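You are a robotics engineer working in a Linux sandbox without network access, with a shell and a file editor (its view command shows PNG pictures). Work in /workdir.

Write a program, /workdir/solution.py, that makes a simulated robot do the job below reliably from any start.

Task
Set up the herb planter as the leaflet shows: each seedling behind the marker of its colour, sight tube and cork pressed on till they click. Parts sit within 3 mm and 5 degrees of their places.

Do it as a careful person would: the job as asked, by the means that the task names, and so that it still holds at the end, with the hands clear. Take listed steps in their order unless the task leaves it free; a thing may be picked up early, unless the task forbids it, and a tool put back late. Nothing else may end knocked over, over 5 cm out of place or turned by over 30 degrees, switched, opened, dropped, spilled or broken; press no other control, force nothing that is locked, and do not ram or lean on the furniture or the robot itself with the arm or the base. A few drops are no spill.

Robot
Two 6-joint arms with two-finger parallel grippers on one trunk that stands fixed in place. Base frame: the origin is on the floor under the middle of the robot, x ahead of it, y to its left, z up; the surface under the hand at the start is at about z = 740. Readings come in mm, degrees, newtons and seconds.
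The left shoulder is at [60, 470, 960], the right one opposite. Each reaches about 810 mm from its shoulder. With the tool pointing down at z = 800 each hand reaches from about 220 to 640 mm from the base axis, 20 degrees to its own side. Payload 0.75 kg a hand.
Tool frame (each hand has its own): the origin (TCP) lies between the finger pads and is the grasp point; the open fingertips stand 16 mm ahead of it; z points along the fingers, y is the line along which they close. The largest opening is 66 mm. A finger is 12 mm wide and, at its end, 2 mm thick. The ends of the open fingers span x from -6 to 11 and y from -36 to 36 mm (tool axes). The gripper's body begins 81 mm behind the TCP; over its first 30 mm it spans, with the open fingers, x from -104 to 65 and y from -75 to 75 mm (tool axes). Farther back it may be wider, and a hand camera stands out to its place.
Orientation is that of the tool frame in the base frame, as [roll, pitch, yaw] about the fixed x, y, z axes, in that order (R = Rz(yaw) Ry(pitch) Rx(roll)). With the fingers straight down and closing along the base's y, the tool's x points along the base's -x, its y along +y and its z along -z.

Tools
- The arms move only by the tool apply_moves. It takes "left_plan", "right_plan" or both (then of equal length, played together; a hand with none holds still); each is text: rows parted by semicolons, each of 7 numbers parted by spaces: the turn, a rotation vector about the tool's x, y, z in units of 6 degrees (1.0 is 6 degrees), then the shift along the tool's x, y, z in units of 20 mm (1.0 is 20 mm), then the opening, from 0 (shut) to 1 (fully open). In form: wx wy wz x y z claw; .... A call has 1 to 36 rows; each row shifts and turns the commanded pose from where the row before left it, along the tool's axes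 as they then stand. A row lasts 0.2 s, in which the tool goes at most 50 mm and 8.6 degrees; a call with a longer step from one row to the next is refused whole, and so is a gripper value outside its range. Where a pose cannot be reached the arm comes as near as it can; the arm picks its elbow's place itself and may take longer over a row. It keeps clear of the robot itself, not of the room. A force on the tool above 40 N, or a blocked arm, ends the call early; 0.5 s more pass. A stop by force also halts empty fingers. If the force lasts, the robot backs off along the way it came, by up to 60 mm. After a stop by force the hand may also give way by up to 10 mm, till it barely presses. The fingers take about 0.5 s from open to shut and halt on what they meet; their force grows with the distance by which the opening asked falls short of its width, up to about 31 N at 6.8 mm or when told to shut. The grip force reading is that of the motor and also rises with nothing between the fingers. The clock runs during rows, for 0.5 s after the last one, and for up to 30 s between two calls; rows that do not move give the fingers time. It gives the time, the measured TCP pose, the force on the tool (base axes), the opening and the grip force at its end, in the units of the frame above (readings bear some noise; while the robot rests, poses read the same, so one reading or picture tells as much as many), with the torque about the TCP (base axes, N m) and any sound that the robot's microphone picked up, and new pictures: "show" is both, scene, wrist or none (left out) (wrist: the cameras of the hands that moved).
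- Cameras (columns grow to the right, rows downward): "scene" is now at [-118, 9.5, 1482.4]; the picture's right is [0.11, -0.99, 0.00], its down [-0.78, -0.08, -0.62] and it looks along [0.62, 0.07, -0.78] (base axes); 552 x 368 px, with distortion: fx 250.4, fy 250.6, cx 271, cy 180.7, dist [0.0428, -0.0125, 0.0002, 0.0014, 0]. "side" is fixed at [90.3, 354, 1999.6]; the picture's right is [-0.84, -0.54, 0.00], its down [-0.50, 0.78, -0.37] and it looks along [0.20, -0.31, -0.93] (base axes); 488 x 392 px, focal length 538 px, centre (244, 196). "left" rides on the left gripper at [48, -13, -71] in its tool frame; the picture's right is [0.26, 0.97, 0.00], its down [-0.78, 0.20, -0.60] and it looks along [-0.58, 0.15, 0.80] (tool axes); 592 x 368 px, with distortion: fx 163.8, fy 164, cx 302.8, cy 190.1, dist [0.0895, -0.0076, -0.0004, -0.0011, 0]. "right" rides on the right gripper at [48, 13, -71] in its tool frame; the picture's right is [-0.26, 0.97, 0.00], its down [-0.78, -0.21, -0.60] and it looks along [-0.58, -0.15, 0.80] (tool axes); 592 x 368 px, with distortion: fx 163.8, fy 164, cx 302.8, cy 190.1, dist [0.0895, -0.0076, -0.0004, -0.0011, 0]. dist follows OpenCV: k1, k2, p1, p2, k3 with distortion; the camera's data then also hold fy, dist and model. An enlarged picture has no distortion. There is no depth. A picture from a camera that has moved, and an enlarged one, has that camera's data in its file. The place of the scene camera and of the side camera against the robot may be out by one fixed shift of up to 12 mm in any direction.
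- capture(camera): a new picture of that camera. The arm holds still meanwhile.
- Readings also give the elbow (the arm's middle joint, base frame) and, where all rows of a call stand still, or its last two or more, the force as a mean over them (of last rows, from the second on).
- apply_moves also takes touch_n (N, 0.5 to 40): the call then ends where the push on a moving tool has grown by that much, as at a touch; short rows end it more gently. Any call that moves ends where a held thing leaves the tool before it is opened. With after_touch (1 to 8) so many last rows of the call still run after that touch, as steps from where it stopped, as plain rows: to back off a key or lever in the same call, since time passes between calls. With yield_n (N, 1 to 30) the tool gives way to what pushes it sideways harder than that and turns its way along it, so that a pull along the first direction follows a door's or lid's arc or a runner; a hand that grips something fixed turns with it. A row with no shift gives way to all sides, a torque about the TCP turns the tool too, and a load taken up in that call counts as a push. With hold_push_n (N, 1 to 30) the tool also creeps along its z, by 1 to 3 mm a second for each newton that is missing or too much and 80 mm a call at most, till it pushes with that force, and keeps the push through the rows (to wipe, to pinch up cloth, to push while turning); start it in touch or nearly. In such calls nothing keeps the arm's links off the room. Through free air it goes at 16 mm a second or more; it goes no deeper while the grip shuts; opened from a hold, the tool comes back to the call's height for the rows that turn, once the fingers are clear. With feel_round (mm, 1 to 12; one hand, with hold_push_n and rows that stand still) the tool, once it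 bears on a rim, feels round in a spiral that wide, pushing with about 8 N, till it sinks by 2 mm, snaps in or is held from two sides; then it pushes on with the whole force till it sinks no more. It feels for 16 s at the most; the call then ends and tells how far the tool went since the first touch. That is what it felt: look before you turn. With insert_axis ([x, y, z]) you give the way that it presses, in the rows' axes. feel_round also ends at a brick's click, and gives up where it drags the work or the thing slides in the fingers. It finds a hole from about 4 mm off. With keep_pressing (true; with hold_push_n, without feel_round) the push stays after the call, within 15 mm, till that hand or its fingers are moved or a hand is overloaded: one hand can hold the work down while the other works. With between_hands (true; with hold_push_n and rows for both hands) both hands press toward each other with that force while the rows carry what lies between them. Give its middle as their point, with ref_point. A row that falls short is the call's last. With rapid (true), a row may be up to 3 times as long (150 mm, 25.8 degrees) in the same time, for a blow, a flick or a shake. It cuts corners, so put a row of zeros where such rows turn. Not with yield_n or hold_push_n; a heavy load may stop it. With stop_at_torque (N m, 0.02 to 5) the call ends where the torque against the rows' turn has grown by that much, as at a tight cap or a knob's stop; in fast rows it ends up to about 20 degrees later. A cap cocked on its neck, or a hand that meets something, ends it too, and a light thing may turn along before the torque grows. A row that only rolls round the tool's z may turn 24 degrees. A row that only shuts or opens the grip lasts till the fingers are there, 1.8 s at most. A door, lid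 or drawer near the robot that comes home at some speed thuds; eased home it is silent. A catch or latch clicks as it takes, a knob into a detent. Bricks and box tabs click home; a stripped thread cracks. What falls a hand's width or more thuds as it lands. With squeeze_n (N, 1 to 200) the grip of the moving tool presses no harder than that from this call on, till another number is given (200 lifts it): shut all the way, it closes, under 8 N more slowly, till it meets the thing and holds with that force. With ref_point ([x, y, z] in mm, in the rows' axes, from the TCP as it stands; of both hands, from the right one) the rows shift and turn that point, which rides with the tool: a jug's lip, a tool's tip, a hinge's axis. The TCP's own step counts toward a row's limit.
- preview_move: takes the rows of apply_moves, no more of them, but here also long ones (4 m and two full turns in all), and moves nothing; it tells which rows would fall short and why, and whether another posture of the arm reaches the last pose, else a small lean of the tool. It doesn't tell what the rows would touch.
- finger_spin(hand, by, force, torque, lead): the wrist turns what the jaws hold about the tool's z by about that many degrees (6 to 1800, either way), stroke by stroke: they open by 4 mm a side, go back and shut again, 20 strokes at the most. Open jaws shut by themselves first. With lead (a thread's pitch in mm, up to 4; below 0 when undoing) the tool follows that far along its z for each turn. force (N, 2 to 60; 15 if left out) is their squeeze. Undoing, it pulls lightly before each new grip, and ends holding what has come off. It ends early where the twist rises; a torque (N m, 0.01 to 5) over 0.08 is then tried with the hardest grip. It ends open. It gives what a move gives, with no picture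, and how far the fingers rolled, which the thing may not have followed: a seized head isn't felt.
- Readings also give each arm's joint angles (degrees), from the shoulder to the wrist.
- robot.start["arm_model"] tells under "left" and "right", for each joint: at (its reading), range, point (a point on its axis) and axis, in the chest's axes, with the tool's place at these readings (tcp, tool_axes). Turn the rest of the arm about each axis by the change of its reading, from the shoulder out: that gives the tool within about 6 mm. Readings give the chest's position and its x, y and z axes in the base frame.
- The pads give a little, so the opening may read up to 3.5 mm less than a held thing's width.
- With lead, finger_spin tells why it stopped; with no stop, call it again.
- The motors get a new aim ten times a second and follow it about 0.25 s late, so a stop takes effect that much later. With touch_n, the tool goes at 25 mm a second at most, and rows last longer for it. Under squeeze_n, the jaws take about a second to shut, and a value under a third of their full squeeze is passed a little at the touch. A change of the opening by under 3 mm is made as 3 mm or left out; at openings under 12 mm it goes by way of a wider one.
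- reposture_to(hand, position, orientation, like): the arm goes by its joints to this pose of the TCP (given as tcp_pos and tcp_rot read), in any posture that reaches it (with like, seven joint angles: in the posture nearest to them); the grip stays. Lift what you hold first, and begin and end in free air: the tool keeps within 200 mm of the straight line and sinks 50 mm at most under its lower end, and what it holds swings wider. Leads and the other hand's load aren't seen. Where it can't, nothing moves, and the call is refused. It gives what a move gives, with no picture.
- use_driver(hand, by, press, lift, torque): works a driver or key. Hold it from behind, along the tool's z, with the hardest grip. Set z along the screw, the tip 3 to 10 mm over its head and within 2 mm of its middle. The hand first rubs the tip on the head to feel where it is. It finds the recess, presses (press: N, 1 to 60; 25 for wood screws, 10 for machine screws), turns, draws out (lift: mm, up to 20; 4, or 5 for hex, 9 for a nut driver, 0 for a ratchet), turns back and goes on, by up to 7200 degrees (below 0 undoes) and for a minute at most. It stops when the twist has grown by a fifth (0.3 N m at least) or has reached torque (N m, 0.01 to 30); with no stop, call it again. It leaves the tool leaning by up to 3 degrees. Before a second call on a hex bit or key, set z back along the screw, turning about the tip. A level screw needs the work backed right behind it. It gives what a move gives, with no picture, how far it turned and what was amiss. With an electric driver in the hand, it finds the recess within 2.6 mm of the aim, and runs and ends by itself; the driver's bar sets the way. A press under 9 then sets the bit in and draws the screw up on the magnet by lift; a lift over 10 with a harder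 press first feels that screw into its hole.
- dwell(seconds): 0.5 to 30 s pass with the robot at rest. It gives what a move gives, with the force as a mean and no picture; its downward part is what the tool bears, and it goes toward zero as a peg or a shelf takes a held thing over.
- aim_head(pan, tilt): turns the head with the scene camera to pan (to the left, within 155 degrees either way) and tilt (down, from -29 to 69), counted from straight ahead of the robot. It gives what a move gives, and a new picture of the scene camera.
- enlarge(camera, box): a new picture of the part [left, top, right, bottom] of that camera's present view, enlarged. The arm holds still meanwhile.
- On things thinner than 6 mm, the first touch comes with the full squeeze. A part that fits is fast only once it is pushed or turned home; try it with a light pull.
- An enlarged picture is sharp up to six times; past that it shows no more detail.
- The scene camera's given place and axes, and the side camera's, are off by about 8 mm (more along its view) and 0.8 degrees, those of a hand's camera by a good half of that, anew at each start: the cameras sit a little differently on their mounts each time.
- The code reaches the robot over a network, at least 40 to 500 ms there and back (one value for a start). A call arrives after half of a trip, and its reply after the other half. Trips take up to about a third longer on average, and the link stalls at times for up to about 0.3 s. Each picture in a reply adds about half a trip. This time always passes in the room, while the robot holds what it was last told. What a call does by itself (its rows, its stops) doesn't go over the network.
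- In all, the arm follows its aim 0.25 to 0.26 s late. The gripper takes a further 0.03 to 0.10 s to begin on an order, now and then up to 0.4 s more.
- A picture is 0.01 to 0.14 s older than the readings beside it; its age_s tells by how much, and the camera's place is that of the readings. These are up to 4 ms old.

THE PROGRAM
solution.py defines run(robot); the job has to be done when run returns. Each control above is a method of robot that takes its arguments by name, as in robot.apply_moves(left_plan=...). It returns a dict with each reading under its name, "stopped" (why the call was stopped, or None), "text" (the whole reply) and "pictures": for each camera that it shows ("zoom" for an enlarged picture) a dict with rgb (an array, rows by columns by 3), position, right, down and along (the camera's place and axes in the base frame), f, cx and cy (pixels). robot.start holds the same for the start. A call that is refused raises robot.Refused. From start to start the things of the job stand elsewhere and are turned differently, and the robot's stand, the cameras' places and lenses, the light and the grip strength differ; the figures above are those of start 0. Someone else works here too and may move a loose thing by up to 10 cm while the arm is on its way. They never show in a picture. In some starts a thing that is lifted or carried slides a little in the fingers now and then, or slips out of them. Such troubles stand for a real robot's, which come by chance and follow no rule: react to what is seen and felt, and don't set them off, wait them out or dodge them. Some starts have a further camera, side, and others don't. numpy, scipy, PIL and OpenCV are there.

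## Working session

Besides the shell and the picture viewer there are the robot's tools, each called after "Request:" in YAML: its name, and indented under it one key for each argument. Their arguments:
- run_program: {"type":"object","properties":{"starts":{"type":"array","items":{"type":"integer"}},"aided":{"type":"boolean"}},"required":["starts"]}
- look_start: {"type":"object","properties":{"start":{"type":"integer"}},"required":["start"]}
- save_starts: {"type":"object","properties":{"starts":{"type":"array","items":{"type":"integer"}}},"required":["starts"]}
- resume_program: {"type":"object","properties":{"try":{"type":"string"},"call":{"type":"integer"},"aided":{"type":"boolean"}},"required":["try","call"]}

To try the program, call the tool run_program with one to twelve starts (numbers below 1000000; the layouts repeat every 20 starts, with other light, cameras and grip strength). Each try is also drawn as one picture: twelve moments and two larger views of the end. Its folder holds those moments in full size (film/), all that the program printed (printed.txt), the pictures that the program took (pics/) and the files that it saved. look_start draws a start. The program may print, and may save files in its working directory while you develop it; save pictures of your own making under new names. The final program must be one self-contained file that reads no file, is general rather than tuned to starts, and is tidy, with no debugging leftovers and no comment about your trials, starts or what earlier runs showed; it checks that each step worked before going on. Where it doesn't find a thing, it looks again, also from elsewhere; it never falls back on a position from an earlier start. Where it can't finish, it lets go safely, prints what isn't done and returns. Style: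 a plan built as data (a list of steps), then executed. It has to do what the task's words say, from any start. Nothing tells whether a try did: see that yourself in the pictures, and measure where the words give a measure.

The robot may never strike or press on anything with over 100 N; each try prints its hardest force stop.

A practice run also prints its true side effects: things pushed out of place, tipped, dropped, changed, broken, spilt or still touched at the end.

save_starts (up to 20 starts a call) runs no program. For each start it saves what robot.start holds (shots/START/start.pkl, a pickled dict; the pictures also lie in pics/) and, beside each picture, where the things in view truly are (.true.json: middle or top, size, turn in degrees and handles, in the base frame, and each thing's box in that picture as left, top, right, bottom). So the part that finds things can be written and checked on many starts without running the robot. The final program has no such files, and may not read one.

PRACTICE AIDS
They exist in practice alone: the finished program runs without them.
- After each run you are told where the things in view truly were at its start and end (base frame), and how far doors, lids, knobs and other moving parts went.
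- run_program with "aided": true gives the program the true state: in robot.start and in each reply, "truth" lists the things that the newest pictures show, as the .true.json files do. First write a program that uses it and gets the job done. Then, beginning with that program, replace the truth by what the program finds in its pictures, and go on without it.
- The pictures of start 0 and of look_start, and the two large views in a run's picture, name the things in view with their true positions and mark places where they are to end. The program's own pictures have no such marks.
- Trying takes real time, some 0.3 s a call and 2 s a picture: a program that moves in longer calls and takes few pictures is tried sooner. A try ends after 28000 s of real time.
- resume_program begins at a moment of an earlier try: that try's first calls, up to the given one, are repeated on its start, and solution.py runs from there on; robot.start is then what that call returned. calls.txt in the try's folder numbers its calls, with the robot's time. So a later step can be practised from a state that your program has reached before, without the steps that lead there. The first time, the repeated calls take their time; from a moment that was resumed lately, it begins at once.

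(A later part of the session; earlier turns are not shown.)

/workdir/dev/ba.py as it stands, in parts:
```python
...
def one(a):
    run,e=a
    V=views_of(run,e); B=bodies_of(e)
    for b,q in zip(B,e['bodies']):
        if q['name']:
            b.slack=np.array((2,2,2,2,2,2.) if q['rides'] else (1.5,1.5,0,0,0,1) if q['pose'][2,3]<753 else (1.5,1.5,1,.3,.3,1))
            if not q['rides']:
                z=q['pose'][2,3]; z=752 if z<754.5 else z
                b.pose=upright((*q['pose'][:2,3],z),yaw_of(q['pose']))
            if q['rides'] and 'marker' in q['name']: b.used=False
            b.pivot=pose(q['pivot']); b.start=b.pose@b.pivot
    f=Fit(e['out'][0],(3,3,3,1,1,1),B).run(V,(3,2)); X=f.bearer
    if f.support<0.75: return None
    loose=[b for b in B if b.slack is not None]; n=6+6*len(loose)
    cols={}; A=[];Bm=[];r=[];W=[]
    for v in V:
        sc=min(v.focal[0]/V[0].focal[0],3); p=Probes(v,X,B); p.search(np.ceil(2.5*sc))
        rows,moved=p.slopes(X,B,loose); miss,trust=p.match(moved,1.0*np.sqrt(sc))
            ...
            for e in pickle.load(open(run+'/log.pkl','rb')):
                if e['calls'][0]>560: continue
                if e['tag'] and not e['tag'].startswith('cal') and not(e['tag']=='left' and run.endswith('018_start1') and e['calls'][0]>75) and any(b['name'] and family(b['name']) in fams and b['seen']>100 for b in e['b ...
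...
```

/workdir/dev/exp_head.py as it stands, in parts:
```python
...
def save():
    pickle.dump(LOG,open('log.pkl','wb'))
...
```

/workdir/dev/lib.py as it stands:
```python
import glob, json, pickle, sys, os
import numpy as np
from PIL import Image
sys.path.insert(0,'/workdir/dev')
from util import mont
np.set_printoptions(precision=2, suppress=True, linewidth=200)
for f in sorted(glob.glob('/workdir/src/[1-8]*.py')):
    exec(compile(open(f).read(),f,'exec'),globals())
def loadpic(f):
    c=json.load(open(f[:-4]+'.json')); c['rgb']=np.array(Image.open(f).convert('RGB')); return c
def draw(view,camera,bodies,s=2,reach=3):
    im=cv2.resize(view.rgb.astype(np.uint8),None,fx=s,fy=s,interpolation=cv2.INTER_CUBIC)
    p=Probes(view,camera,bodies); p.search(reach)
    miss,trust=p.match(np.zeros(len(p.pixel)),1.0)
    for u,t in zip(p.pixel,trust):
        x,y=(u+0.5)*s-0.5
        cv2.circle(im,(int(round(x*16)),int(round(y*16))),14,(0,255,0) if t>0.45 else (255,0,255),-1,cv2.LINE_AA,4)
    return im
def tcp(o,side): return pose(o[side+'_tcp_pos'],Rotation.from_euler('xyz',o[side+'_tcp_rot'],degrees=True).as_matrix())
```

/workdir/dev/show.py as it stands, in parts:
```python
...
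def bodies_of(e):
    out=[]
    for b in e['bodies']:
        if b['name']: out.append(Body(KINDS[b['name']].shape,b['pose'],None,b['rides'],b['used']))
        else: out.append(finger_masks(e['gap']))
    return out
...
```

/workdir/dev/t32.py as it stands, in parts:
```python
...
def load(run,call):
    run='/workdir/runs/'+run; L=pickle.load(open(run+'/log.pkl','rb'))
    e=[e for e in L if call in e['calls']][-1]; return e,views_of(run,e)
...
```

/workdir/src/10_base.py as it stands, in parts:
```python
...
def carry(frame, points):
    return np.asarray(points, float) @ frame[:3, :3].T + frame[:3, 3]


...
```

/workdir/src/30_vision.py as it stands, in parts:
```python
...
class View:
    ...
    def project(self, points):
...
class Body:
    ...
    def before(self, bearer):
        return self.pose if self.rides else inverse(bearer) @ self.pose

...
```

```bash
cd /workdir; dev/tr '023*'; grep -n "seedling" runs/023_start10/dev.txt | head -60 | cut -c1-220
```

```text
== 023_start0
#7 survey missing [] 
cork: the cork does not sit in its place
#163 survey missing [] float 0.00
Not done: []
#567 END real 1101s cpu 286s
== 023_start10
#7 survey missing [] 
cork: the cork does not sit in its place
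#183 survey missing [] float 0.00
parsley seedling: the parsley seedling does not sit in its place
Not done: ['parsley seedling', 'basil seedling', 'chives seedling', 'basil marker', 'chives marker', 'parsley marker']
#579 END real 1069s cpu 285s
== 023_start11
#9 survey missing [] 
float: the float does not sit in its place
deck: the deck does not go into its place
#294 survey missing ['deck'] cork 0.57
 TILTED bamboo deck [284.0, 278.0, 1008.0] -89.0 18
#536 survey missing ['deck'] 
 TILTED bamboo deck [283.0, 276.0, 1006.0] -90.0 18
cork: the left camera does not show the cork where it was
#615 survey missing [] float 0.00
chives pot: the pot does not sit in its place
parsley seedling: the parsley seedling does not sit in its place
Not done: ['parsley seedling', 'basil seedling', 'chives seedling', 'basil marker', 'chives marker', 'parsley marker']
#1021 END real 1868s cpu 470s
== 023_start14
#7 survey missing [] 
float: the float does not sit in its place
#644 survey missing [] float 0.00
Not done: []
#644 END real 1172s cpu 279s
== 023_start6
#7 survey missing [] 
deck: the deck does not sit in its place
parsley seedling: the parsley seedling does not sit in its place
#438 survey missing [] float 0.00
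basil seedling: the basil seedling does not sit in its place
chives marker: the right camera does not show the chives marker where it was
 #762 ['stops so far: 1, the hardest at 40 N', 'stopped in row 6 (right hand): the force on the tool passed its limit at 40 N (the readings are from after the stop); the 
chives marker: stopped in row 6 (right hand): the force on the tool passed its limit at 40 N (the readings are from after the stop); the commanded pose is now the measure
 #763 ['stops so far: 2, the hardest at 40 N', 'stopped in row 7 (right hand): the arm was blocked; the commanded pose is now the measured one']
chives marker: stopped in row 7 (right hand): the arm was blocked; the commanded pose is now the measured one
 #764 ['stops so far: 3, the hardest at 40 N', 'stopped in row 7 (right hand): the force on the tool passed its limit at 40 N (the readings are from after the stop); the 
chives marker: stopped in row 7 (right hand): the force on the tool passed its limit at 40 N (the readings are from after the stop); the commanded pose is now the measure
 #765 ['stops so far: 3, the hardest at 40 N', 'stopped in row 7 (right hand): the held thing left the tool; the commanded pose is now the measured one']
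chives marker: the chives marker has slipped out of the right hand
== 023_start8
#7 survey missing [] 
deck: the deck sticks on the way to its seat
#84 survey missing ['deck'] 
 TILTED bamboo deck [288.0, 283.0, 1004.0] -91.0 30
 TILTED bamboo deck [288.0, 276.0, 1004.0] -91.0 32
 TILTED bamboo deck [292.0, 281.0, 1007.0] -91.0 33
 TILTED bamboo deck [289.0, 282.0, 1014.0] -91.0 31
 TILTED bamboo deck [291.0, 276.0, 1008.0] -91.0 32
 TILTED bamboo deck [295.0, 281.0, 1008.0] -90.0 31
Not done: ['deck', 'sight tube', 'cork', 'basil pot', 'chives pot', 'parsley pot', 'parsley seedling', 'basil seedling', 'chives seedling', 'basil marker', 'chives marker
#154 END real 334s cpu 85s
199:#340 FETCH parsley seedling [365.   -8.2 752. ] lean 0 right h15 t30 t 521.3
200:#342     fit1 right d=[-1.5 -2.4 -1.4  0.1  0.3  0. ] 0.89 | parsley seedling [-1.3 -0.3  0.  -0.  -0.   0. ] 105/0.88
201:#346     fit1 right d=[ 0.5 -0.4 -0.3  0.  -0.   0.1] 0.88 | parsley seedling [ 0.7 -0.6  0.   0.   0.   0. ] 428/0.92
205:#353     fit1 right d=[ 0.4 -0.3 -0.3 -0.  -0.2  0.1] 0.81 | parsley seedling [ 0.1 -0.8 -0.4  0.1  0.1  0.1] 358/0.95
206:#354 PUT parsley seedling  gap 32.0 h40 t30
207:#357     fit2 right d=[-0.6  1.4  0.7  0.  -0.1 -0.3] 0.89 | parsley seedling [ 2.6  0.1  2.4  0.1 -1.2 -0.1] 233/0.96
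209:#360     fit1 right d=[-0.2  1.3  0.3 -0.1 -0.2 -0.3] 0.90 | parsley seedling [ 0.1  0.1  0.1  0.1 -0.  -0.2] 279/0.92
213:#364     fit1 right d=[ 0.7  0.5 -0.1 -0.   0.1 -0.4] 0.92 | parsley seedling [-0.1 -0.   0.8 -0.   0.9  0.1] 266/0.92
215:#367     fit1 right d=[ 0.4  0.5  0.2 -0.1  0.1 -0.1] 0.88 | parsley seedling [ 0.5  0.  -0.2 -0.   2.6  0. ] 219/0.86
217:#372     fit1 right d=[-0.2  0.5  0.4 -0.1 -0.2 -0.4] 0.90 | parsley seedling [-1.1 -0.2 -0.4 -1.2  1.1  0. ] 265/0.84
219:parsley seedling: the parsley seedling does not sit in its place
221:#376 FETCH parsley seedling [565.3 -31.6 790.5] lean 4 right h44 t31 t 579.0
222:#378     fit1 right d=[-0.2 -1.  -0.4  0.1  0.1  0.5] 0.89 | parsley seedling [-0.1 -0.4 -0.  -0.   0.   0. ] 68/0.87
223:#382     fit1 right d=[-0.   0.6 -0.1 -0.1  0.1  0. ] 0.88 | parsley seedling [-0.6  0.2 -0.   0.  -0.   0.1] 282/0.84
227:#391     fit1 right d=[ 0.1 -0.   0.   0.  -0.  -0. ] 0.86 | parsley seedling [-0.8  0.6  0.3  0.1 -2.1 -0. ] 211/0.88
228:#392 PUT parsley seedling  gap 32.0 h40 t33
229:#395     fit1 right d=[-0.3 -0.5  0.1  0.1 -0.1 -0. ] 0.92 | parsley seedling [-1.   0.   0.   0.1 -2.9 -0.1] 227/0.91
231:#398     fit1 right d=[-0.1 -0.7  0.   0.  -0.1 -0. ] 0.92 | parsley seedling [-0.   0.   0.1  0.  -0.  -0.1] 221/0.92
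235:#401     fit1 right d=[ 0.8  1.1 -0.2 -0.1  0.1 -0.3] 0.89 | parsley seedling [ 0.3  0.  -0.4 -0.   0.2  0.1] 252/0.89
237:#404     fit1 right d=[ 0.1  0.1  0.2 -0.   0.3  0. ] 0.86 | parsley seedling [ 0.6  0.   0.  -0.1  2.   0.2] 210/0.89
239:#409     fit3 right d=[ 0.1  1.   0.1 -0.2  0.1  0. ] 0.72 | parsley seedling [-5.9 -3.8 -5.5 -3.   4.8  0. ] 269/0.73
241:parsley seedling: the parsley seedling does not sit in its place
243:#413 FETCH parsley seedling [564.2 -33.2 789.9] lean 7 right h34 t33 t 641.2
244:#415     fit1 right d=[ 0.3  0.5  0.1 -0.  -0.1 -0.6] 0.88 | parsley seedling [ 0.6  0.8 -0.   0.  -0.  -0.1] 73/0.81
245:#419     fit2 right d=[-0.  -0.9 -0.8  0.1  0.   0.5] 0.78 | parsley seedling [-0.5 -0.9 -0.   0.  -0.   0. ] 274/0.74
251:#432     fit1 right d=[-0.4 -0.1  0.5  0.   0.1  0.4] 0.87 | parsley seedling [-0.4  0.7 -0.4  0.1 -5.2  0.1] 215/0.87
252:#433 PUT parsley seedling  gap 32.0 h40 t35
253:#436     fit1 right d=[-0.3 -0.8 -0.1  0.1 -0.1  0.3] 0.92 | parsley seedling [-0.9  0.   0.1  0.  -2.3 -0.1] 228/0.91
255:#439     fit1 right d=[-0.2  0.4  0.1 -0.  -0.1 -0.1] 0.92 | parsley seedling [ 0.   0.   0.   0.  -0.1 -0.1] 229/0.91
259:#444     fit1 right d=[ 0.2  0.  -0.4  0.   0.1 -0. ] 0.91 | parsley seedling [ 0.3 -0.   0.3 -0.1  0.9  0.3] 254/0.89
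261:#447     fit1 right d=[-0.1 -0.   0.3 -0.1  0.1 -0. ] 0.85 | parsley seedling [ 0.6  0.  -0.6 -0.   1.3  0. ] 217/0.90
263:#452     fit1 right d=[-1.  -0.1  0.5 -0.  -0.3 -0.1] 0.89 | parsley seedling [-1.7 -0.9 -0.5 -1.6  1.2  0. ] 265/0.81
265:parsley seedling: the parsley seedling does not sit in its place
267:#456 FETCH parsley seedling [566.7 -30.9 790.7] lean 4 right h45 t31 t 714.1
268:#458     fit1 right d=[ 0.9  0.1 -0.4  0.   0.1  0.1] 0.90 | parsley seedling [ 0.2  0.  -0.   0.   0.  -0.1] 71/0.86
269:#462     fit1 right d=[-0.2  0.2 -0.2  0.   0.  -0.1] 0.89 | parsley seedling [-0.6 -0.2 -0.   0.  -0.  -0.2] 279/0.87
279:#480     fit1 right d=[-0.1  0.3  0.1 -0.1 -0.   0. ] 0.87 | parsley seedling [-0.1  0.3  0.5  0.  -1.7 -0.1] 204/0.87
280:#481 PUT parsley seedling  gap 31.7 h40 t34
281:#484     fit1 right d=[-0.5 -0.8  0.   0.1 -0.1  0. ] 0.91 | parsley seedling [-1.   0.1  0.3  0.  -2.4 -0.1] 224/0.92
283:#487     fit1 right d=[ 0.3  0.8  0.1 -0.1 -0.1 -0.3] 0.92 | parsley seedling [ 0.  -0.  -0.  -0.1 -0.1  0.1] 219/0.91
287:#491     fit1 right d=[ 0.9  0.2 -0.2 -0.   0.2 -0.3] 0.90 | parsley seedling [ 0.3  0.   0.  -0.   0.3  0. ] 247/0.92
289:#494     fit1 right d=[0.3 0.1 0.1 0.  0.1 0.1] 0.86 | parsley seedling [ 0.6  0.  -0.4 -0.1  1.6  0.1] 208/0.88
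291:#499     fit2 right d=[ 0.5  1.2  0.3 -0.1 -0.3 -0.8] 0.74 | parsley seedling [-0.7 -0.8 -0.7 -1.9  1.7  0. ] 263/0.74
293:parsley seedling: the parsley seedling does not sit in its place
295:#503 FETCH parsley seedling [566.5 -31.8 789.9] lean 5 right h44 t30 t 796.4
296:#505     fit1 right d=[-0.  -0.7 -0.2  0.1  0.2  0.6] 0.90 | parsley seedling [-0.2  0.3  0.  -0.   0.  -0.1] 71/0.83
297:#509     fit1 right d=[-0.4 -0.3 -0.3  0.   0.   0. ] 0.86 | parsley seedling [-0.5 -0.3  0.   0.  -0.  -0.1] 280/0.79
301:#513     fit1 right d=[-0.1  0.3  0.4 -0.  -0.  -0.1] 0.87 | parsley seedling [ 0.1 -1.  -0.7 -0.  -2.1 -0.3] 209/0.87
302:#514 PUT parsley seedling  gap 32.0 h40 t33
303:#517     fit1 right d=[ 0.3 -0.3 -0.4  0.1  0.   0.1] 0.91 | parsley seedling [-1.2 -0.1  0.2 -0.1 -3.   0.1] 220/0.90
305:#520     fit1 right d=[-0.3 -0.1  0.4  0.  -0.1 -0.2] 0.92 | parsley seedling [ 0.   0.  -0.1  0.   0.  -0. ] 224/0.91
309:#527     fit1 right d=[ 0.6  0.1 -0.5 -0.1  0.1 -0.4] 0.91 | parsley seedling [ 0.3 -0.  -0.2 -0.  -0.2  0.1] 260/0.88
311:#530     fit1 right d=[0.4 0.4 0.3 0.  0.1 0.2] 0.86 | parsley seedling [ 0.7  0.   0.1 -0.1  2.5  0.2] 212/0.89
313:#535     fit1 right d=[-0.3  0.7  0.5 -0.1 -0.3 -0.3] 0.89 | parsley seedling [-1.6 -0.6 -0.1 -1.   1.3 -0. ] 266/0.88
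315:parsley seedling: the parsley seedling does not sit in its place
317:#539 FETCH parsley seedling [567.1 -31.2 790.7] lean 4 right h44 t31 t 863.7
318:#541     fit1 right d=[ 0.1 -0.3 -0.6  0.1  0.2  0.5] 0.90 | parsley seedling [-0.2 -0.  -0.  -0.   0.   0.1] 72/0.80
319:#545     fit1 right d=[-0.1 -0.4  0.2  0.   0.  -0. ] 0.87 | parsley seedling [-0.4 -0.7 -0.   0.  -0.   0. ] 281/0.86
325:#556     fit1 right d=[-0.4  0.   0.1 -0.  -0.1 -0. ] 0.86 | parsley seedling [-0.6 -0.4  0.6  0.3 -1.8 -0.7] 205/0.90
326:#557 PUT parsley seedling  gap 32.0 h39 t34
```

```bash
cd /workdir/dev; ./lg 023_start10 340 375; python3 show.py 023_start10 346 353 367 372
```

```text
#340 fit1 right d=[0 -0.9 0.1 0 0 0] 0.87 | pot [-0.3 -1.4 -0.9 -0.2 -0.2 0] 587/0.84
#340 off [-0.2 0.4 0.2 0.1 0.5 -0.5] gap 64.3 F [0.4 1.4 -2.6]
#340 FETCH parsley seedling [365 -8.2 752] lean 0 right h15 t30 t 521.3
#342 fit1 right d=[-1.5 -2.4 -1.4 0.1 0.3 0] 0.89 | parsley seedling [-1.3 -0.3 0 0 0 0] 105/0.88
#346 fit1 right d=[0.5 -0.4 -0.3 0 0 0.1] 0.88 | parsley seedling [0.7 -0.6 0 0 0 0] 428/0.92
#348 line_up 2 [-0.9 -0.1 0 -0.4 -0.2 0.3] up 3.4
#350 sink 2 [-0.8 -1 -2 -0.4 -0.2 -0.2] F [-2.6 -3.2 1.2]
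#351 shut 32.0
#353 fit1 right d=[0.4 -0.3 -0.3 0 -0.2 0.1] 0.81 | parsley seedling [0.1 -0.8 -0.4 0.1 0.1 0.1] 358/0.95
#354 PUT parsley seedling gap 32.0 h40 t30
#357 fit2 right d=[-0.6 1.4 0.7 0 -0.1 -0.3] 0.89 | parsley seedling [2.6 0.1 2.4 0.1 -1.2 -0.1] 233/0.96
#357 off [0.3 0.2 41.8 -0.1 -0.8 0.1] gap 31.7 F [0.2 1.4 1.5]
#360 fit1 right d=[-0.2 1.3 0.3 -0.1 -0.2 -0.3] 0.90 | parsley seedling [0.1 0.1 0.1 0.1 0 -0.2] 279/0.92
#360 off [0.9 0.2 38.2 -0.3 -0.7 0.2] gap 31.7 F [-5.1 -4.7 -0.9]
#360 line_up 0 [-0.2 0.2 0 0.1 -0.4 0.2] up 4.2
#362 sink 2 [-2.1 -1.3 -10 -0.7 0.4 0.1] F [-3.8 -3.7 -0.2]
#364 fit1 right d=[0.7 0.5 -0.1 0 0.1 -0.4] 0.92 | parsley seedling [-0.1 0 0.8 0 0.9 0.1] 266/0.92
#364 off [-2.8 1.1 23.3 0.3 1.6 0.2] gap 31.7 F [-3.8 -3.7 -0.2]
#367 fit1 right d=[0.4 0.5 0.2 -0.1 0.1 -0.1] 0.88 | parsley seedling [0.5 0 -0.2 0 2.6 0] 219/0.86
#367 off [-1.9 0.7 0.8 0.8 2.3 -0.3] gap 31.7 F [1.7 1.1 9.2]
#372 fit1 right d=[-0.2 0.5 0.4 -0.1 -0.2 -0.4] 0.90 | parsley seedling [-1.1 -0.2 -0.4 -1.2 1.1 0] 265/0.84
#372 off [-4.1 1.6 1 1.1 4.3 -0.4] gap 44.8 F [0.8 0.3 -3.2]
parsley seedling: the parsley seedling does not sit in its place
```

View /workdir/dev/o.png

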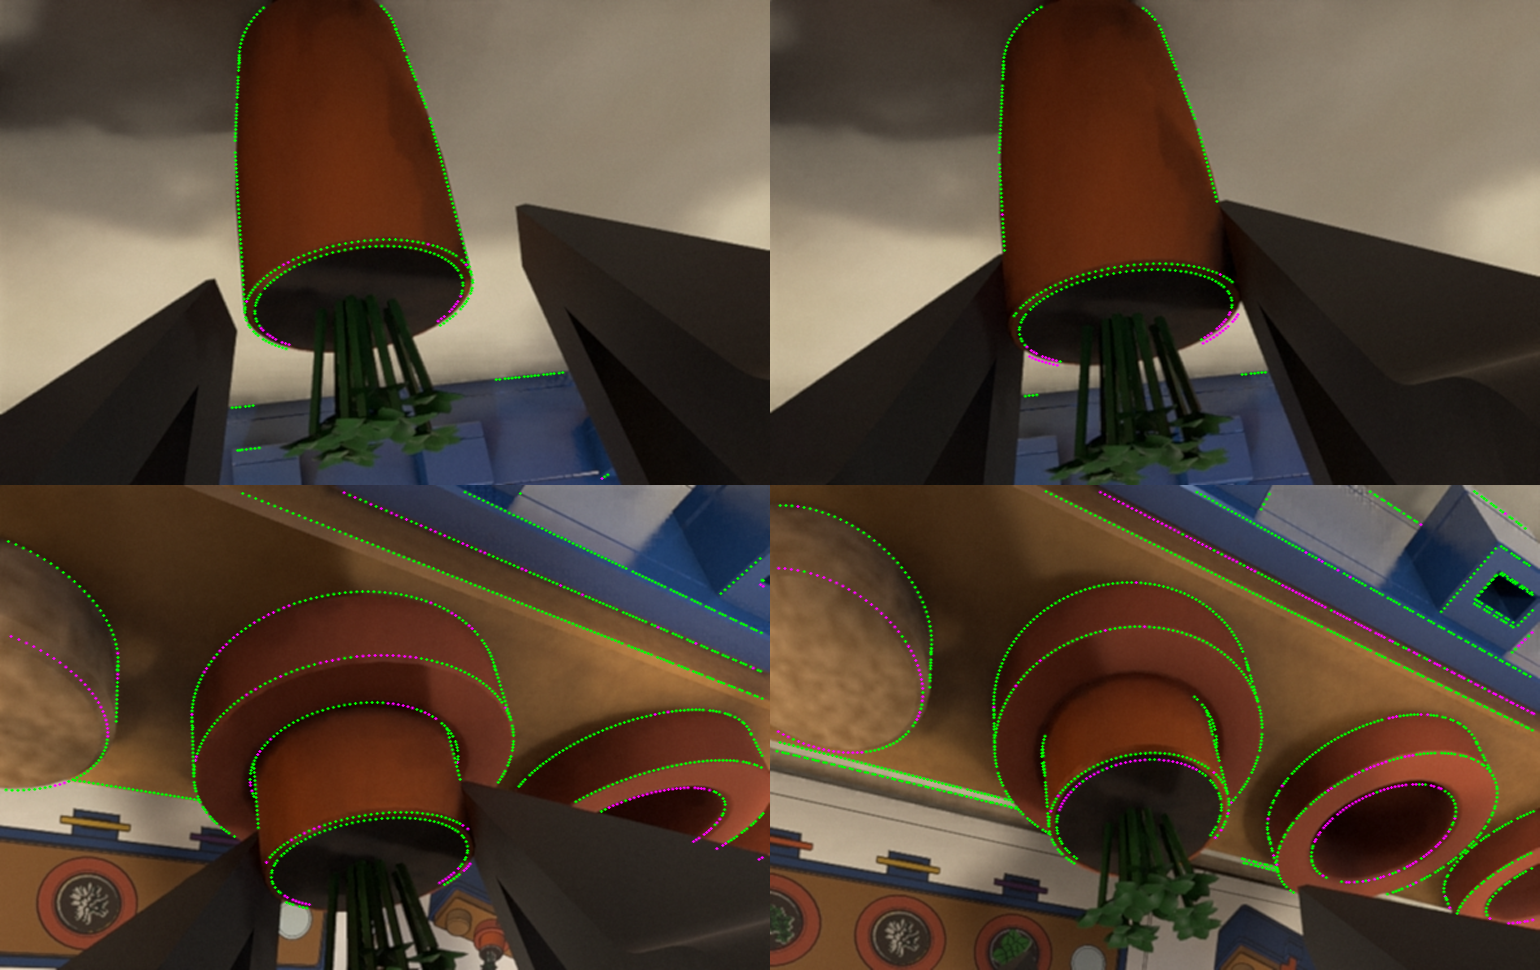

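```bash
cd /workdir/dev; sed -i "s/if e\['calls'\]\[0\]>560: continue/if 0: continue/; s/if q\['rides'\] and 'marker' in q\['name'\]: b.used=False/pass/" ba.py; time python3 ba.py seedling,pot '023_start0' '023_start14' '023_start6' '023_start10'
```

```text
109 103
pot limb (26, 26.3, 26, 38) -> r0 26.06 r1 26.03
pot limb (18.2, 0.3, 21, 26.3) -> r0 18.46 r1 20.73
pot z 0.3+0.60 r 18.2+0.35
pot z 26.3-0.02 r 26.0+0.02
pot z 38.0-0.03 r 26.0+0.05
pot z 37.6-0.31 r 17.2+0.05
seedling limb (16.1, 20, 16.6, 50) -> r0 16.23 r1 16.78
seedling limb (14.1, 0, 16.1, 20) -> r0 14.32 r1 15.91
seedling z 0.0+0.44 r 14.1+0.14
seedling z 50.0-0.12 r 16.6-0.07
seedling z 50.0-0.15 r 15.2+0.12
real	2m44.212s
user	5m15.636s
sys	0m3.624s
```

```bash
cd /workdir/dev; cat > t33.py <<'E'
from t32 import *
ims=[]
for run,c in (('023_start10',346),('023_start10',372),('023_start10',382),('023_start0',int(sys.argv[1]))):
    e,V=load(run,c); v=V[-1]
    B=[b for b,q in zip(bodies_of(e),e['bodies']) if q['name'] and 'seedling' in q['name'] and q['seen']>150][0]
    F=B.before(e['out'][0]); p=v.project(carry(F,[(0,0,48)]))[0]
    M=np.array([[3,0,420-3*p[0]],[0,3,280-3*p[1]]])
    im=cv2.warpAffine(255*(v.rgb/255)**0.55,M,(840,520),flags=cv2.INTER_CUBIC).clip(0,255).astype(np.uint8)
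    for P,_ in B.shape.curves[1:3]:
        for q in v.project(carry(F,P[::4])): cv2.circle(im,tuple(((M@np.r_[q,1])+1).astype(int).tolist()),1,(0,255,0),-1)
    ims.append(im)
Image.fromarray(np.vstack([np.hstack(ims[:2]),np.hstack(ims[2:])])).save('o.png')
E
./lg 023_start0 300 420 | grep -A3 "FETCH.*seedling" | head -12; python3 t33.py $(./lg 023_start0 300 460 | grep -A2 "FETCH basil seedling" | tail -1 | sed -E 's/#([0-9]+).*/\1/')
```

```text
#322 FETCH basil seedling [302.7 -120.2 752] lean 0 left h-65 t25 t 493.1
#325 fit1 left d=[-1.8 1.9 0.2 0 0.4 -0.1] 0.92 | basil seedling [-0.9 0.6 0 0 0 0] 96/0.93
#329 fit1 left d=[-0.2 -0.4 -0.9 0.4 -0.4 0.2] 0.93 | basil seedling [-0.5 -0.5 0 0 0 0] 430/0.89
#333 line_up 4 [-0.2 0.1 0 -0.2 0.1 -0.2] up 2.4
--
#355 FETCH chives seedling [303.2 -190.5 752] lean 0 left h-65 t40 t 550.6
#357 fit1 left d=[-2.8 0.4 0.6 0 0.2 0.1] 0.93 | chives seedling [-2.2 0.1 0 0 0 0] 105/0.95
#361 fit1 left d=[0.5 -1.2 -1.5 0 -0.2 0.2] 0.94 | chives seedling [0.4 -0.5 0 0 0 0] 462/0.94
#362 line_up 1 [-0.3 -0.1 0 -0.1 -0.2 0.1] up 2.6
```

View /workdir/dev/o.png

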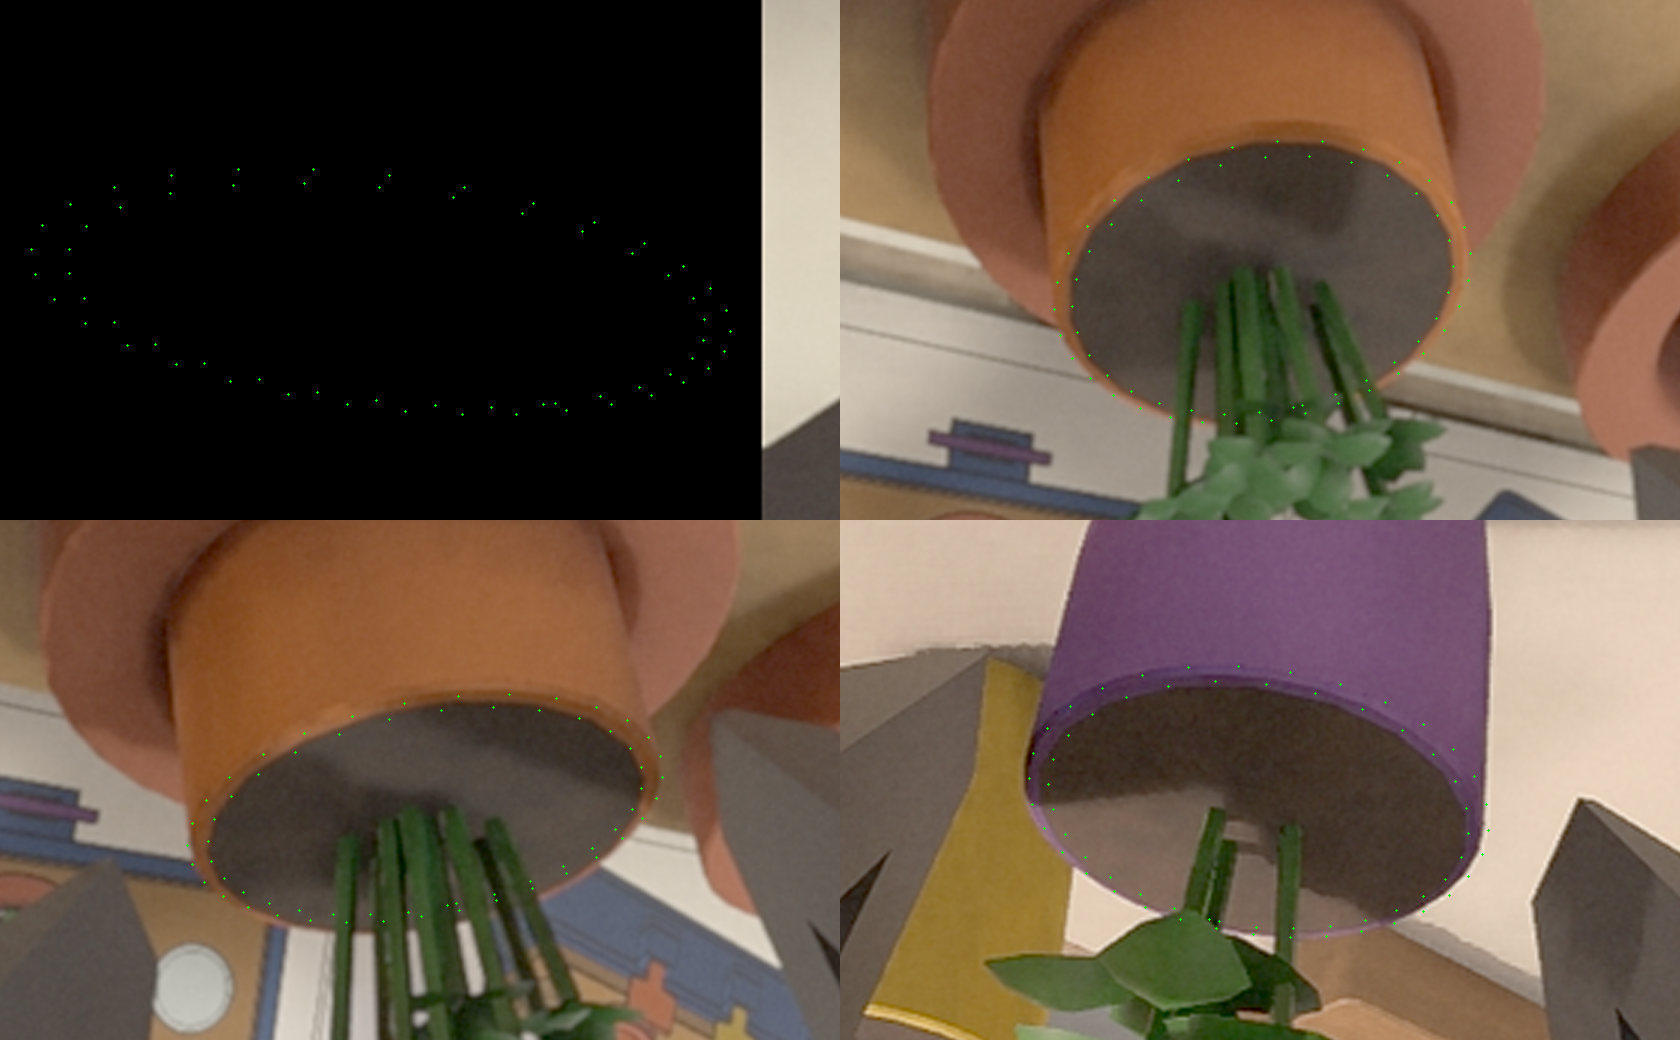

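```bash
cd /workdir/dev; ./lg 023_start11 20 200 | head -120
```

```text
#22 fit0 cal right d=[3.6 -3.8 -0.6 0.8 1.1 2.4] 0.94
#22 calibrated right [51.5 16 -73] 0.66 true-read [15.9 9.4 -0.6 0.8 1.1 -0.6]
#22 FETCH float [453.7 206.9 752] lean 0 left h-35 t15 t 51.0
#25 fit1 left d=[1.2 -0.4 1.5 0 0 0.2] 0.90 | float [-0.2 -0.1 0 0 0 0] 54/0.99
#29 fit1 left d=[0.1 0.2 -0.4 0 0 0.1] 0.94 | float [-0.2 0 0 0 0 0] 250/1.00
#29 line_up 0 [0.3 -0.3 0 0 0.3 0.4] up 6.1
#30 sink 1 [-0.8 -0.6 -2.2 0.2 0.4 0.2] F [-2.5 2.2 0.6]
#31 shut 6.8
#33 fit1 left d=[0.3 -0.2 0 -0.1 -0.1 0] 0.92 | float [-0.1 -1.5 0.6 -0.3 0.3 0.4] 189/0.98
#34 PUT float gap 6.8 h-44 t15
#37 fit1 left d=[1.6 -0.7 0.4 0 0 -0.1] 0.94 | trough [0.1 0.3 0 0 0 -0.1] 1656/0.96 | float [1.1 -0.4 -0.6 0.2 4 -0.2] 233/1.00
#37 off [-0.6 3 52.7 2.7 3.1 0.5] gap 6.8 F [-6.1 4 -0.1]
#40 fit1 left d=[0.2 -0.5 0.4 0 -0.2 0.1] 0.92 | trough [0.2 -0.4 0 0 0 0.1] 1481/0.95 | float [0.5 -0.1 -0.7 0 -0.5 0] 222/1.00
#40 off [-0.2 0.2 25.7 -0.1 -0.5 -0.2] gap 6.8 F [7 -5.3 -1.4]
#40 line_up 0 [-0.6 0.4 0 0 -0.3 -0.2] up 1.7
#43 sink 3 [-0.1 0.1 -2.6 -0.1 -0.5 -0.2] F [0.1 -0.2 2.5]
#45 fit1 left d=[-0.2 0.3 -0.4 0 0.1 0.1] 0.91 | trough [0.1 0.1 0 0 0 0] 1442/0.94 | float [0 0 -0.2 -0.1 0 0.1] 221/1.00
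#45 off [-0.5 0.4 21.1 -0.1 -0.5 -0.2] gap 6.8 F [0.1 -0.2 2.5]
#48 fit1 left d=[0 0.5 0 0 -0.1 0] 0.89 | trough [-0.3 0.2 0 0 0 -0.1] 1428/0.95 | float [0.7 0 1 0.1 -0.6 -0.1] 159/0.91
#48 off [1.1 -2.3 0 -0.9 -0.9 0] gap 6.8 F [-2.4 1.6 1.8]
#53 fit1 left d=[-0.3 -0.9 0.8 0 0 0] 0.92 | float [-0.8 -0.3 0.1 -0.7 -1.6 0] 184/0.92
#53 off [1.3 -2.7 -1.4 -1.9 -2.9 0] gap 19.8 F [0.6 0.8 -3]
float: the float does not sit in its place
#57 survey missing [] 
#57 FETCH float [577.3 129.8 757.6] lean 3 left h-39 t23 t 105.2
#59 fit1 left d=[0.4 0.8 -1.1 -0.1 0.2 -0.2] 0.92 | float [-0.3 1.2 0 0 0 0.9] 44/0.92
#63 fit1 left d=[0.8 0.1 -0.1 0 0.2 -0.2] 0.93 | float [0.5 0.2 0 0 0 -0.2] 194/0.93
#63 line_up 0 [0.2 0.2 0 0.1 0.2 0.3] up 5.3
#64 sink 1 [0.1 0 -1.9 0.1 0.2 0.4] F [-1.3 0.8 1.4]
#65 shut 6.8
#67 fit1 left d=[-0.3 -0.2 0.3 0 -0.2 0.1] 0.90 | float [-0.2 -0.4 0.5 -0.3 0.5 0.3] 145/0.94
#68 PUT float gap 6.8 h-44 t21
#71 fit1 left d=[-0.5 -0.3 0.4 0.1 0 0] 0.95 | trough [0 0.1 0 0 0 -0.1] 1722/0.97 | float [-0.6 -0.1 -0.6 0 1.2 0] 228/0.99
#71 off [0 0.9 56.9 0.7 0.8 0.2] gap 6.8 F [-6.7 4.1 0]
#74 fit1 left d=[-0.4 0.3 -0.3 0 0 0.1] 0.92 | trough [0 0.1 0 0 0 0] 1612/0.95 | float [0 0 -0.5 0 0.1 0] 228/0.99
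#74 off [0.5 0.2 31.1 0 -0.2 0] gap 6.8 F [0.2 -1.2 1.3]
#75 line_up 1 [-0.7 0 0 -0.1 0.2 0.1] up 6.2
#77 sink 2 [-0.6 0.2 -4.3 0.2 0.1 0.1] F [-3.7 3.2 1.2]
#79 fit1 left d=[-0.1 -0.3 0.1 0 -0.1 0.1] 0.89 | trough [0.1 0 0 0 0 0.1] 1478/0.94 | float [-0.1 0 0.1 0 0 0] 226/0.99
#79 off [-0.4 -0.2 19.7 0.2 0 0] gap 6.8 F [-3.7 3.2 1.2]
#82 fit1 left d=[0.4 0 0.1 -0.1 0 0.1] 0.89 | trough [0.2 0.1 0 0 0 0.1] 1407/0.93 | float [0.3 -0.1 -0.3 0 0.2 0] 148/0.92
#82 off [0.3 -1.1 0.1 0.1 0.1 -0.1] gap 6.8 F [-0.6 0 3.2]
#87 fit1 left d=[-0.5 -0.3 0.5 0.1 -0.2 0.1] 0.90 | float [-0.3 -0.4 -0.1 -0.7 -1.5 0] 190/0.92
#87 off [0.4 -1.7 0 -0.9 -1.5 0] gap 19.8 F [3.6 -2 -2]
#87 FETCH deck [460.6 6.8 752] lean 0 left h1 t20 t 148.7
#89 fit1 left d=[0 -1.1 0.1 0.4 0.3 0.2] 0.97 | deck [-0.5 -0.5 0 0 0 0] 607/0.97
#93 fit1 left d=[-0.2 0.1 -0.1 -0.1 -0.1 -0.2] 0.96 | deck [-0.3 -0.1 0 0 0 -0.2] 1018/0.93
#95 line_up 2 [0.6 -0.9 0 -0.5 -0.3 -0.1] up 4.9
#97 sink 2 [-0.7 1.9 -3.2 0.2 0.1 0.1] F [-3 3.1 0.3]
#100 line_up 3 [0 0.2 0 0.1 0.1 0.3] up 6.8
#101 sink 1 [-0.1 1.4 0.3 0 0.1 0.1] F [0.2 -1.1 1.5]
#102 shut 54.0
#104 fit1 left d=[-0.4 -0.2 0.4 0 0.1 0] 0.96 | deck [1.4 1.1 -1 -0.5 -0.2 -0.5] 894/0.95
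#105 PUT deck gap 54.0 h0 t20
#109 fit1 left d=[1.4 -0.1 -0.4 -0.1 -0.2 -0.1] 0.96 | trough [-0.6 -0.1 0 0 0 -0.5] 1391/0.96 | deck [0.2 -0.1 -0.1 0 0.1 -0.1] 1859/0.96
#109 off [4.1 6.5 34.8 0.5 0.3 1.2] gap 54.0 F [-5.6 2.9 -0.8]
#113 fit1 left d=[-0.9 -0.1 0.3 0 -0.2 -0.3] 0.96 | trough [-0.5 0.1 0 0 0 0.1] 1665/0.96 | deck [0 0 -0.1 -0.1 0 0] 1870/0.95
#113 off [0.1 -2.9 37.5 -0.5 -0.6 -0.4] gap 54.0 F [5.8 -5.7 -1.1]
#118 line_up 5 [0 0.3 0 0.4 -0.1 0.1] up 8.6
#119 sink 1 [-2.3 2.3 -8.8 0.9 0.5 0.2] F [0.8 -0.3 -0.9]
#122 fit1 left d=[0.1 0.6 -0.5 -0.1 0.2 0] 0.94 | trough [0 0.4 0 0 0 0.4] 1895/0.95 | deck [0 0 0.1 0.1 0 0] 1910/0.94
#122 off [-2.2 2.4 19.9 0.8 0.6 -0.2] gap 54.0 F [0.8 -0.3 -0.9]
#126 fit1 left d=[0.1 0.2 0.3 -0.2 0.1 0] 0.96 | trough [0.2 0 0 0 0 0.1] 1946/0.97 | deck [0 0.1 0 0.1 0 0] 1855/0.93
#126 off [-0.7 0.2 11.2 -0.2 0.1 0] gap 54.0 F [1.7 -0.3 0]
#136 line_up 10 [0.3 -0.1 0 0.2 0 0] up 6.4
#139 sink 3 [2.1 -2.5 1.1 -0.2 -0.4 -0.1] F [-1.5 -0.1 1.7]
#142 fit1 left d=[0.2 -0.3 -0.2 0.3 -0.4 0.1] 0.95 | trough [-0.8 -0.4 0 0 0 -0.6] 1465/0.97 | deck [0 0 -0.1 0 0 0] 1795/0.94
#142 off [3.2 -2.1 7.5 0 -0.7 0.5] gap 54.0 F [-1.5 -0.1 1.7]
#146 fit1 left d=[-0.7 -1.1 0.7 0.3 0 -0.1] 0.95 | trough [-0.5 -0.8 0 0 0 -0.1] 1419/0.96 | deck [0 0 0 0.1 0 0.1] 1859/0.94
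#146 off [-1.4 -0.5 7.4 -0.1 0 -0.2] gap 54.0 F [6.5 -6 -3.3]
#158 line_up 12 [-0.1 0 0 0.1 0.1 -0.2] up 13.5
#161 sink 3 [-0.4 0 -0.3 0 0.3 0] F [-2.8 1.9 2.1]
#164 fit1 left d=[0.1 -1.1 -0.5 0.2 0.6 0.1] 0.95 | trough [0.7 -0.4 0 0 0 1] 1485/0.95 | deck [0.1 -0.1 -0.1 -0.1 0.1 -0.1] 1840/0.94
#164 off [-0.8 -0.6 5.9 0.2 0.9 -0.8] gap 54.0 F [-2.8 1.9 2.1]
#168 fit1 left d=[-0.1 1.2 0.8 -0.4 -0.3 0] 0.96 | trough [0.3 0.8 0 0 0 -0.1] 1927/0.99 | deck [0 0 0 0 0.1 0] 1826/0.95
#168 off [0.5 -0.7 13.4 -0.4 -0.5 0.1] gap 54.0 F [6.2 -5.3 -3.1]
#170 line_up 2 [-0.1 0.4 0 -0.1 -0.1 0.2] up 8.2
#173 sink 3 [0.2 -0.5 0.1 -0.1 -0.4 0.1] F [-4.7 2.5 -0.4]
#176 fit1 left d=[0.7 1.5 -1.9 -0.3 0.1 -0.1] 0.72 | trough [-1.3 0.5 0 0 0 -1.1] 1480/0.63 | deck [0.2 -0.1 -0.2 -0.2 0 -0.2] 1717/0.88
#176 off [2.1 0.2 5.7 -0.2 -0.4 1.4] gap 54.0 F [-4.7 2.5 -0.4]
#180 fit1 left d=[-1 -0.8 2 0.2 -0.4 -0.1] 0.95 | trough [-0.1 -0.1 0 0 0 0.4] 2001/0.96 | deck [-0.2 0.1 0.2 0.2 0 0.2] 1861/0.94
#180 off [0.1 -2.1 13.8 -0.3 -0.6 -0.6] gap 54.0 F [0.3 -0.6 -4.1]
#182 line_up 2 [-0.2 0 0 0.3 0.1 -0.1] up 13.3
#185 sink 3 [1.5 -0.2 0.6 0.2 -0.3 0.2] F [-2.1 2.3 3.5]
#188 fit1 left d=[-0.2 -0.3 -0.4 0.1 -0.2 -0.1] 0.94 | trough [-0.6 -0.6 0 0 0 -0.3] 1442/0.96 | deck [-0.1 0.1 0.1 0.1 -0.3 0.1] 1804/0.94
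#188 off [2.4 0.2 7.1 0.2 -0.8 0.3] gap 54.0 F [-2.1 2.3 3.5]
#192 fit1 left d=[-0.5 -0.6 0.5 0.2 0 0] 0.93 | trough [-0.2 -0.4 0 0 0 0.1] 1970/0.94 | deck [0.1 -0.1 -0.1 -0.1 -0.1 -0.1] 1849/0.95
#192 off [1.5 -1.9 15 -0.1 -0.5 -0.1] gap 54.0 F [-0.9 0.8 -3.3]
#197 line_up 5 [-0.3 0.2 0 0.3 0.6 0] up 12.2
#200 sink 3 [0.2 0.3 -0.5 0 0.5 0.5] F [2.2 -0.2 1]
```

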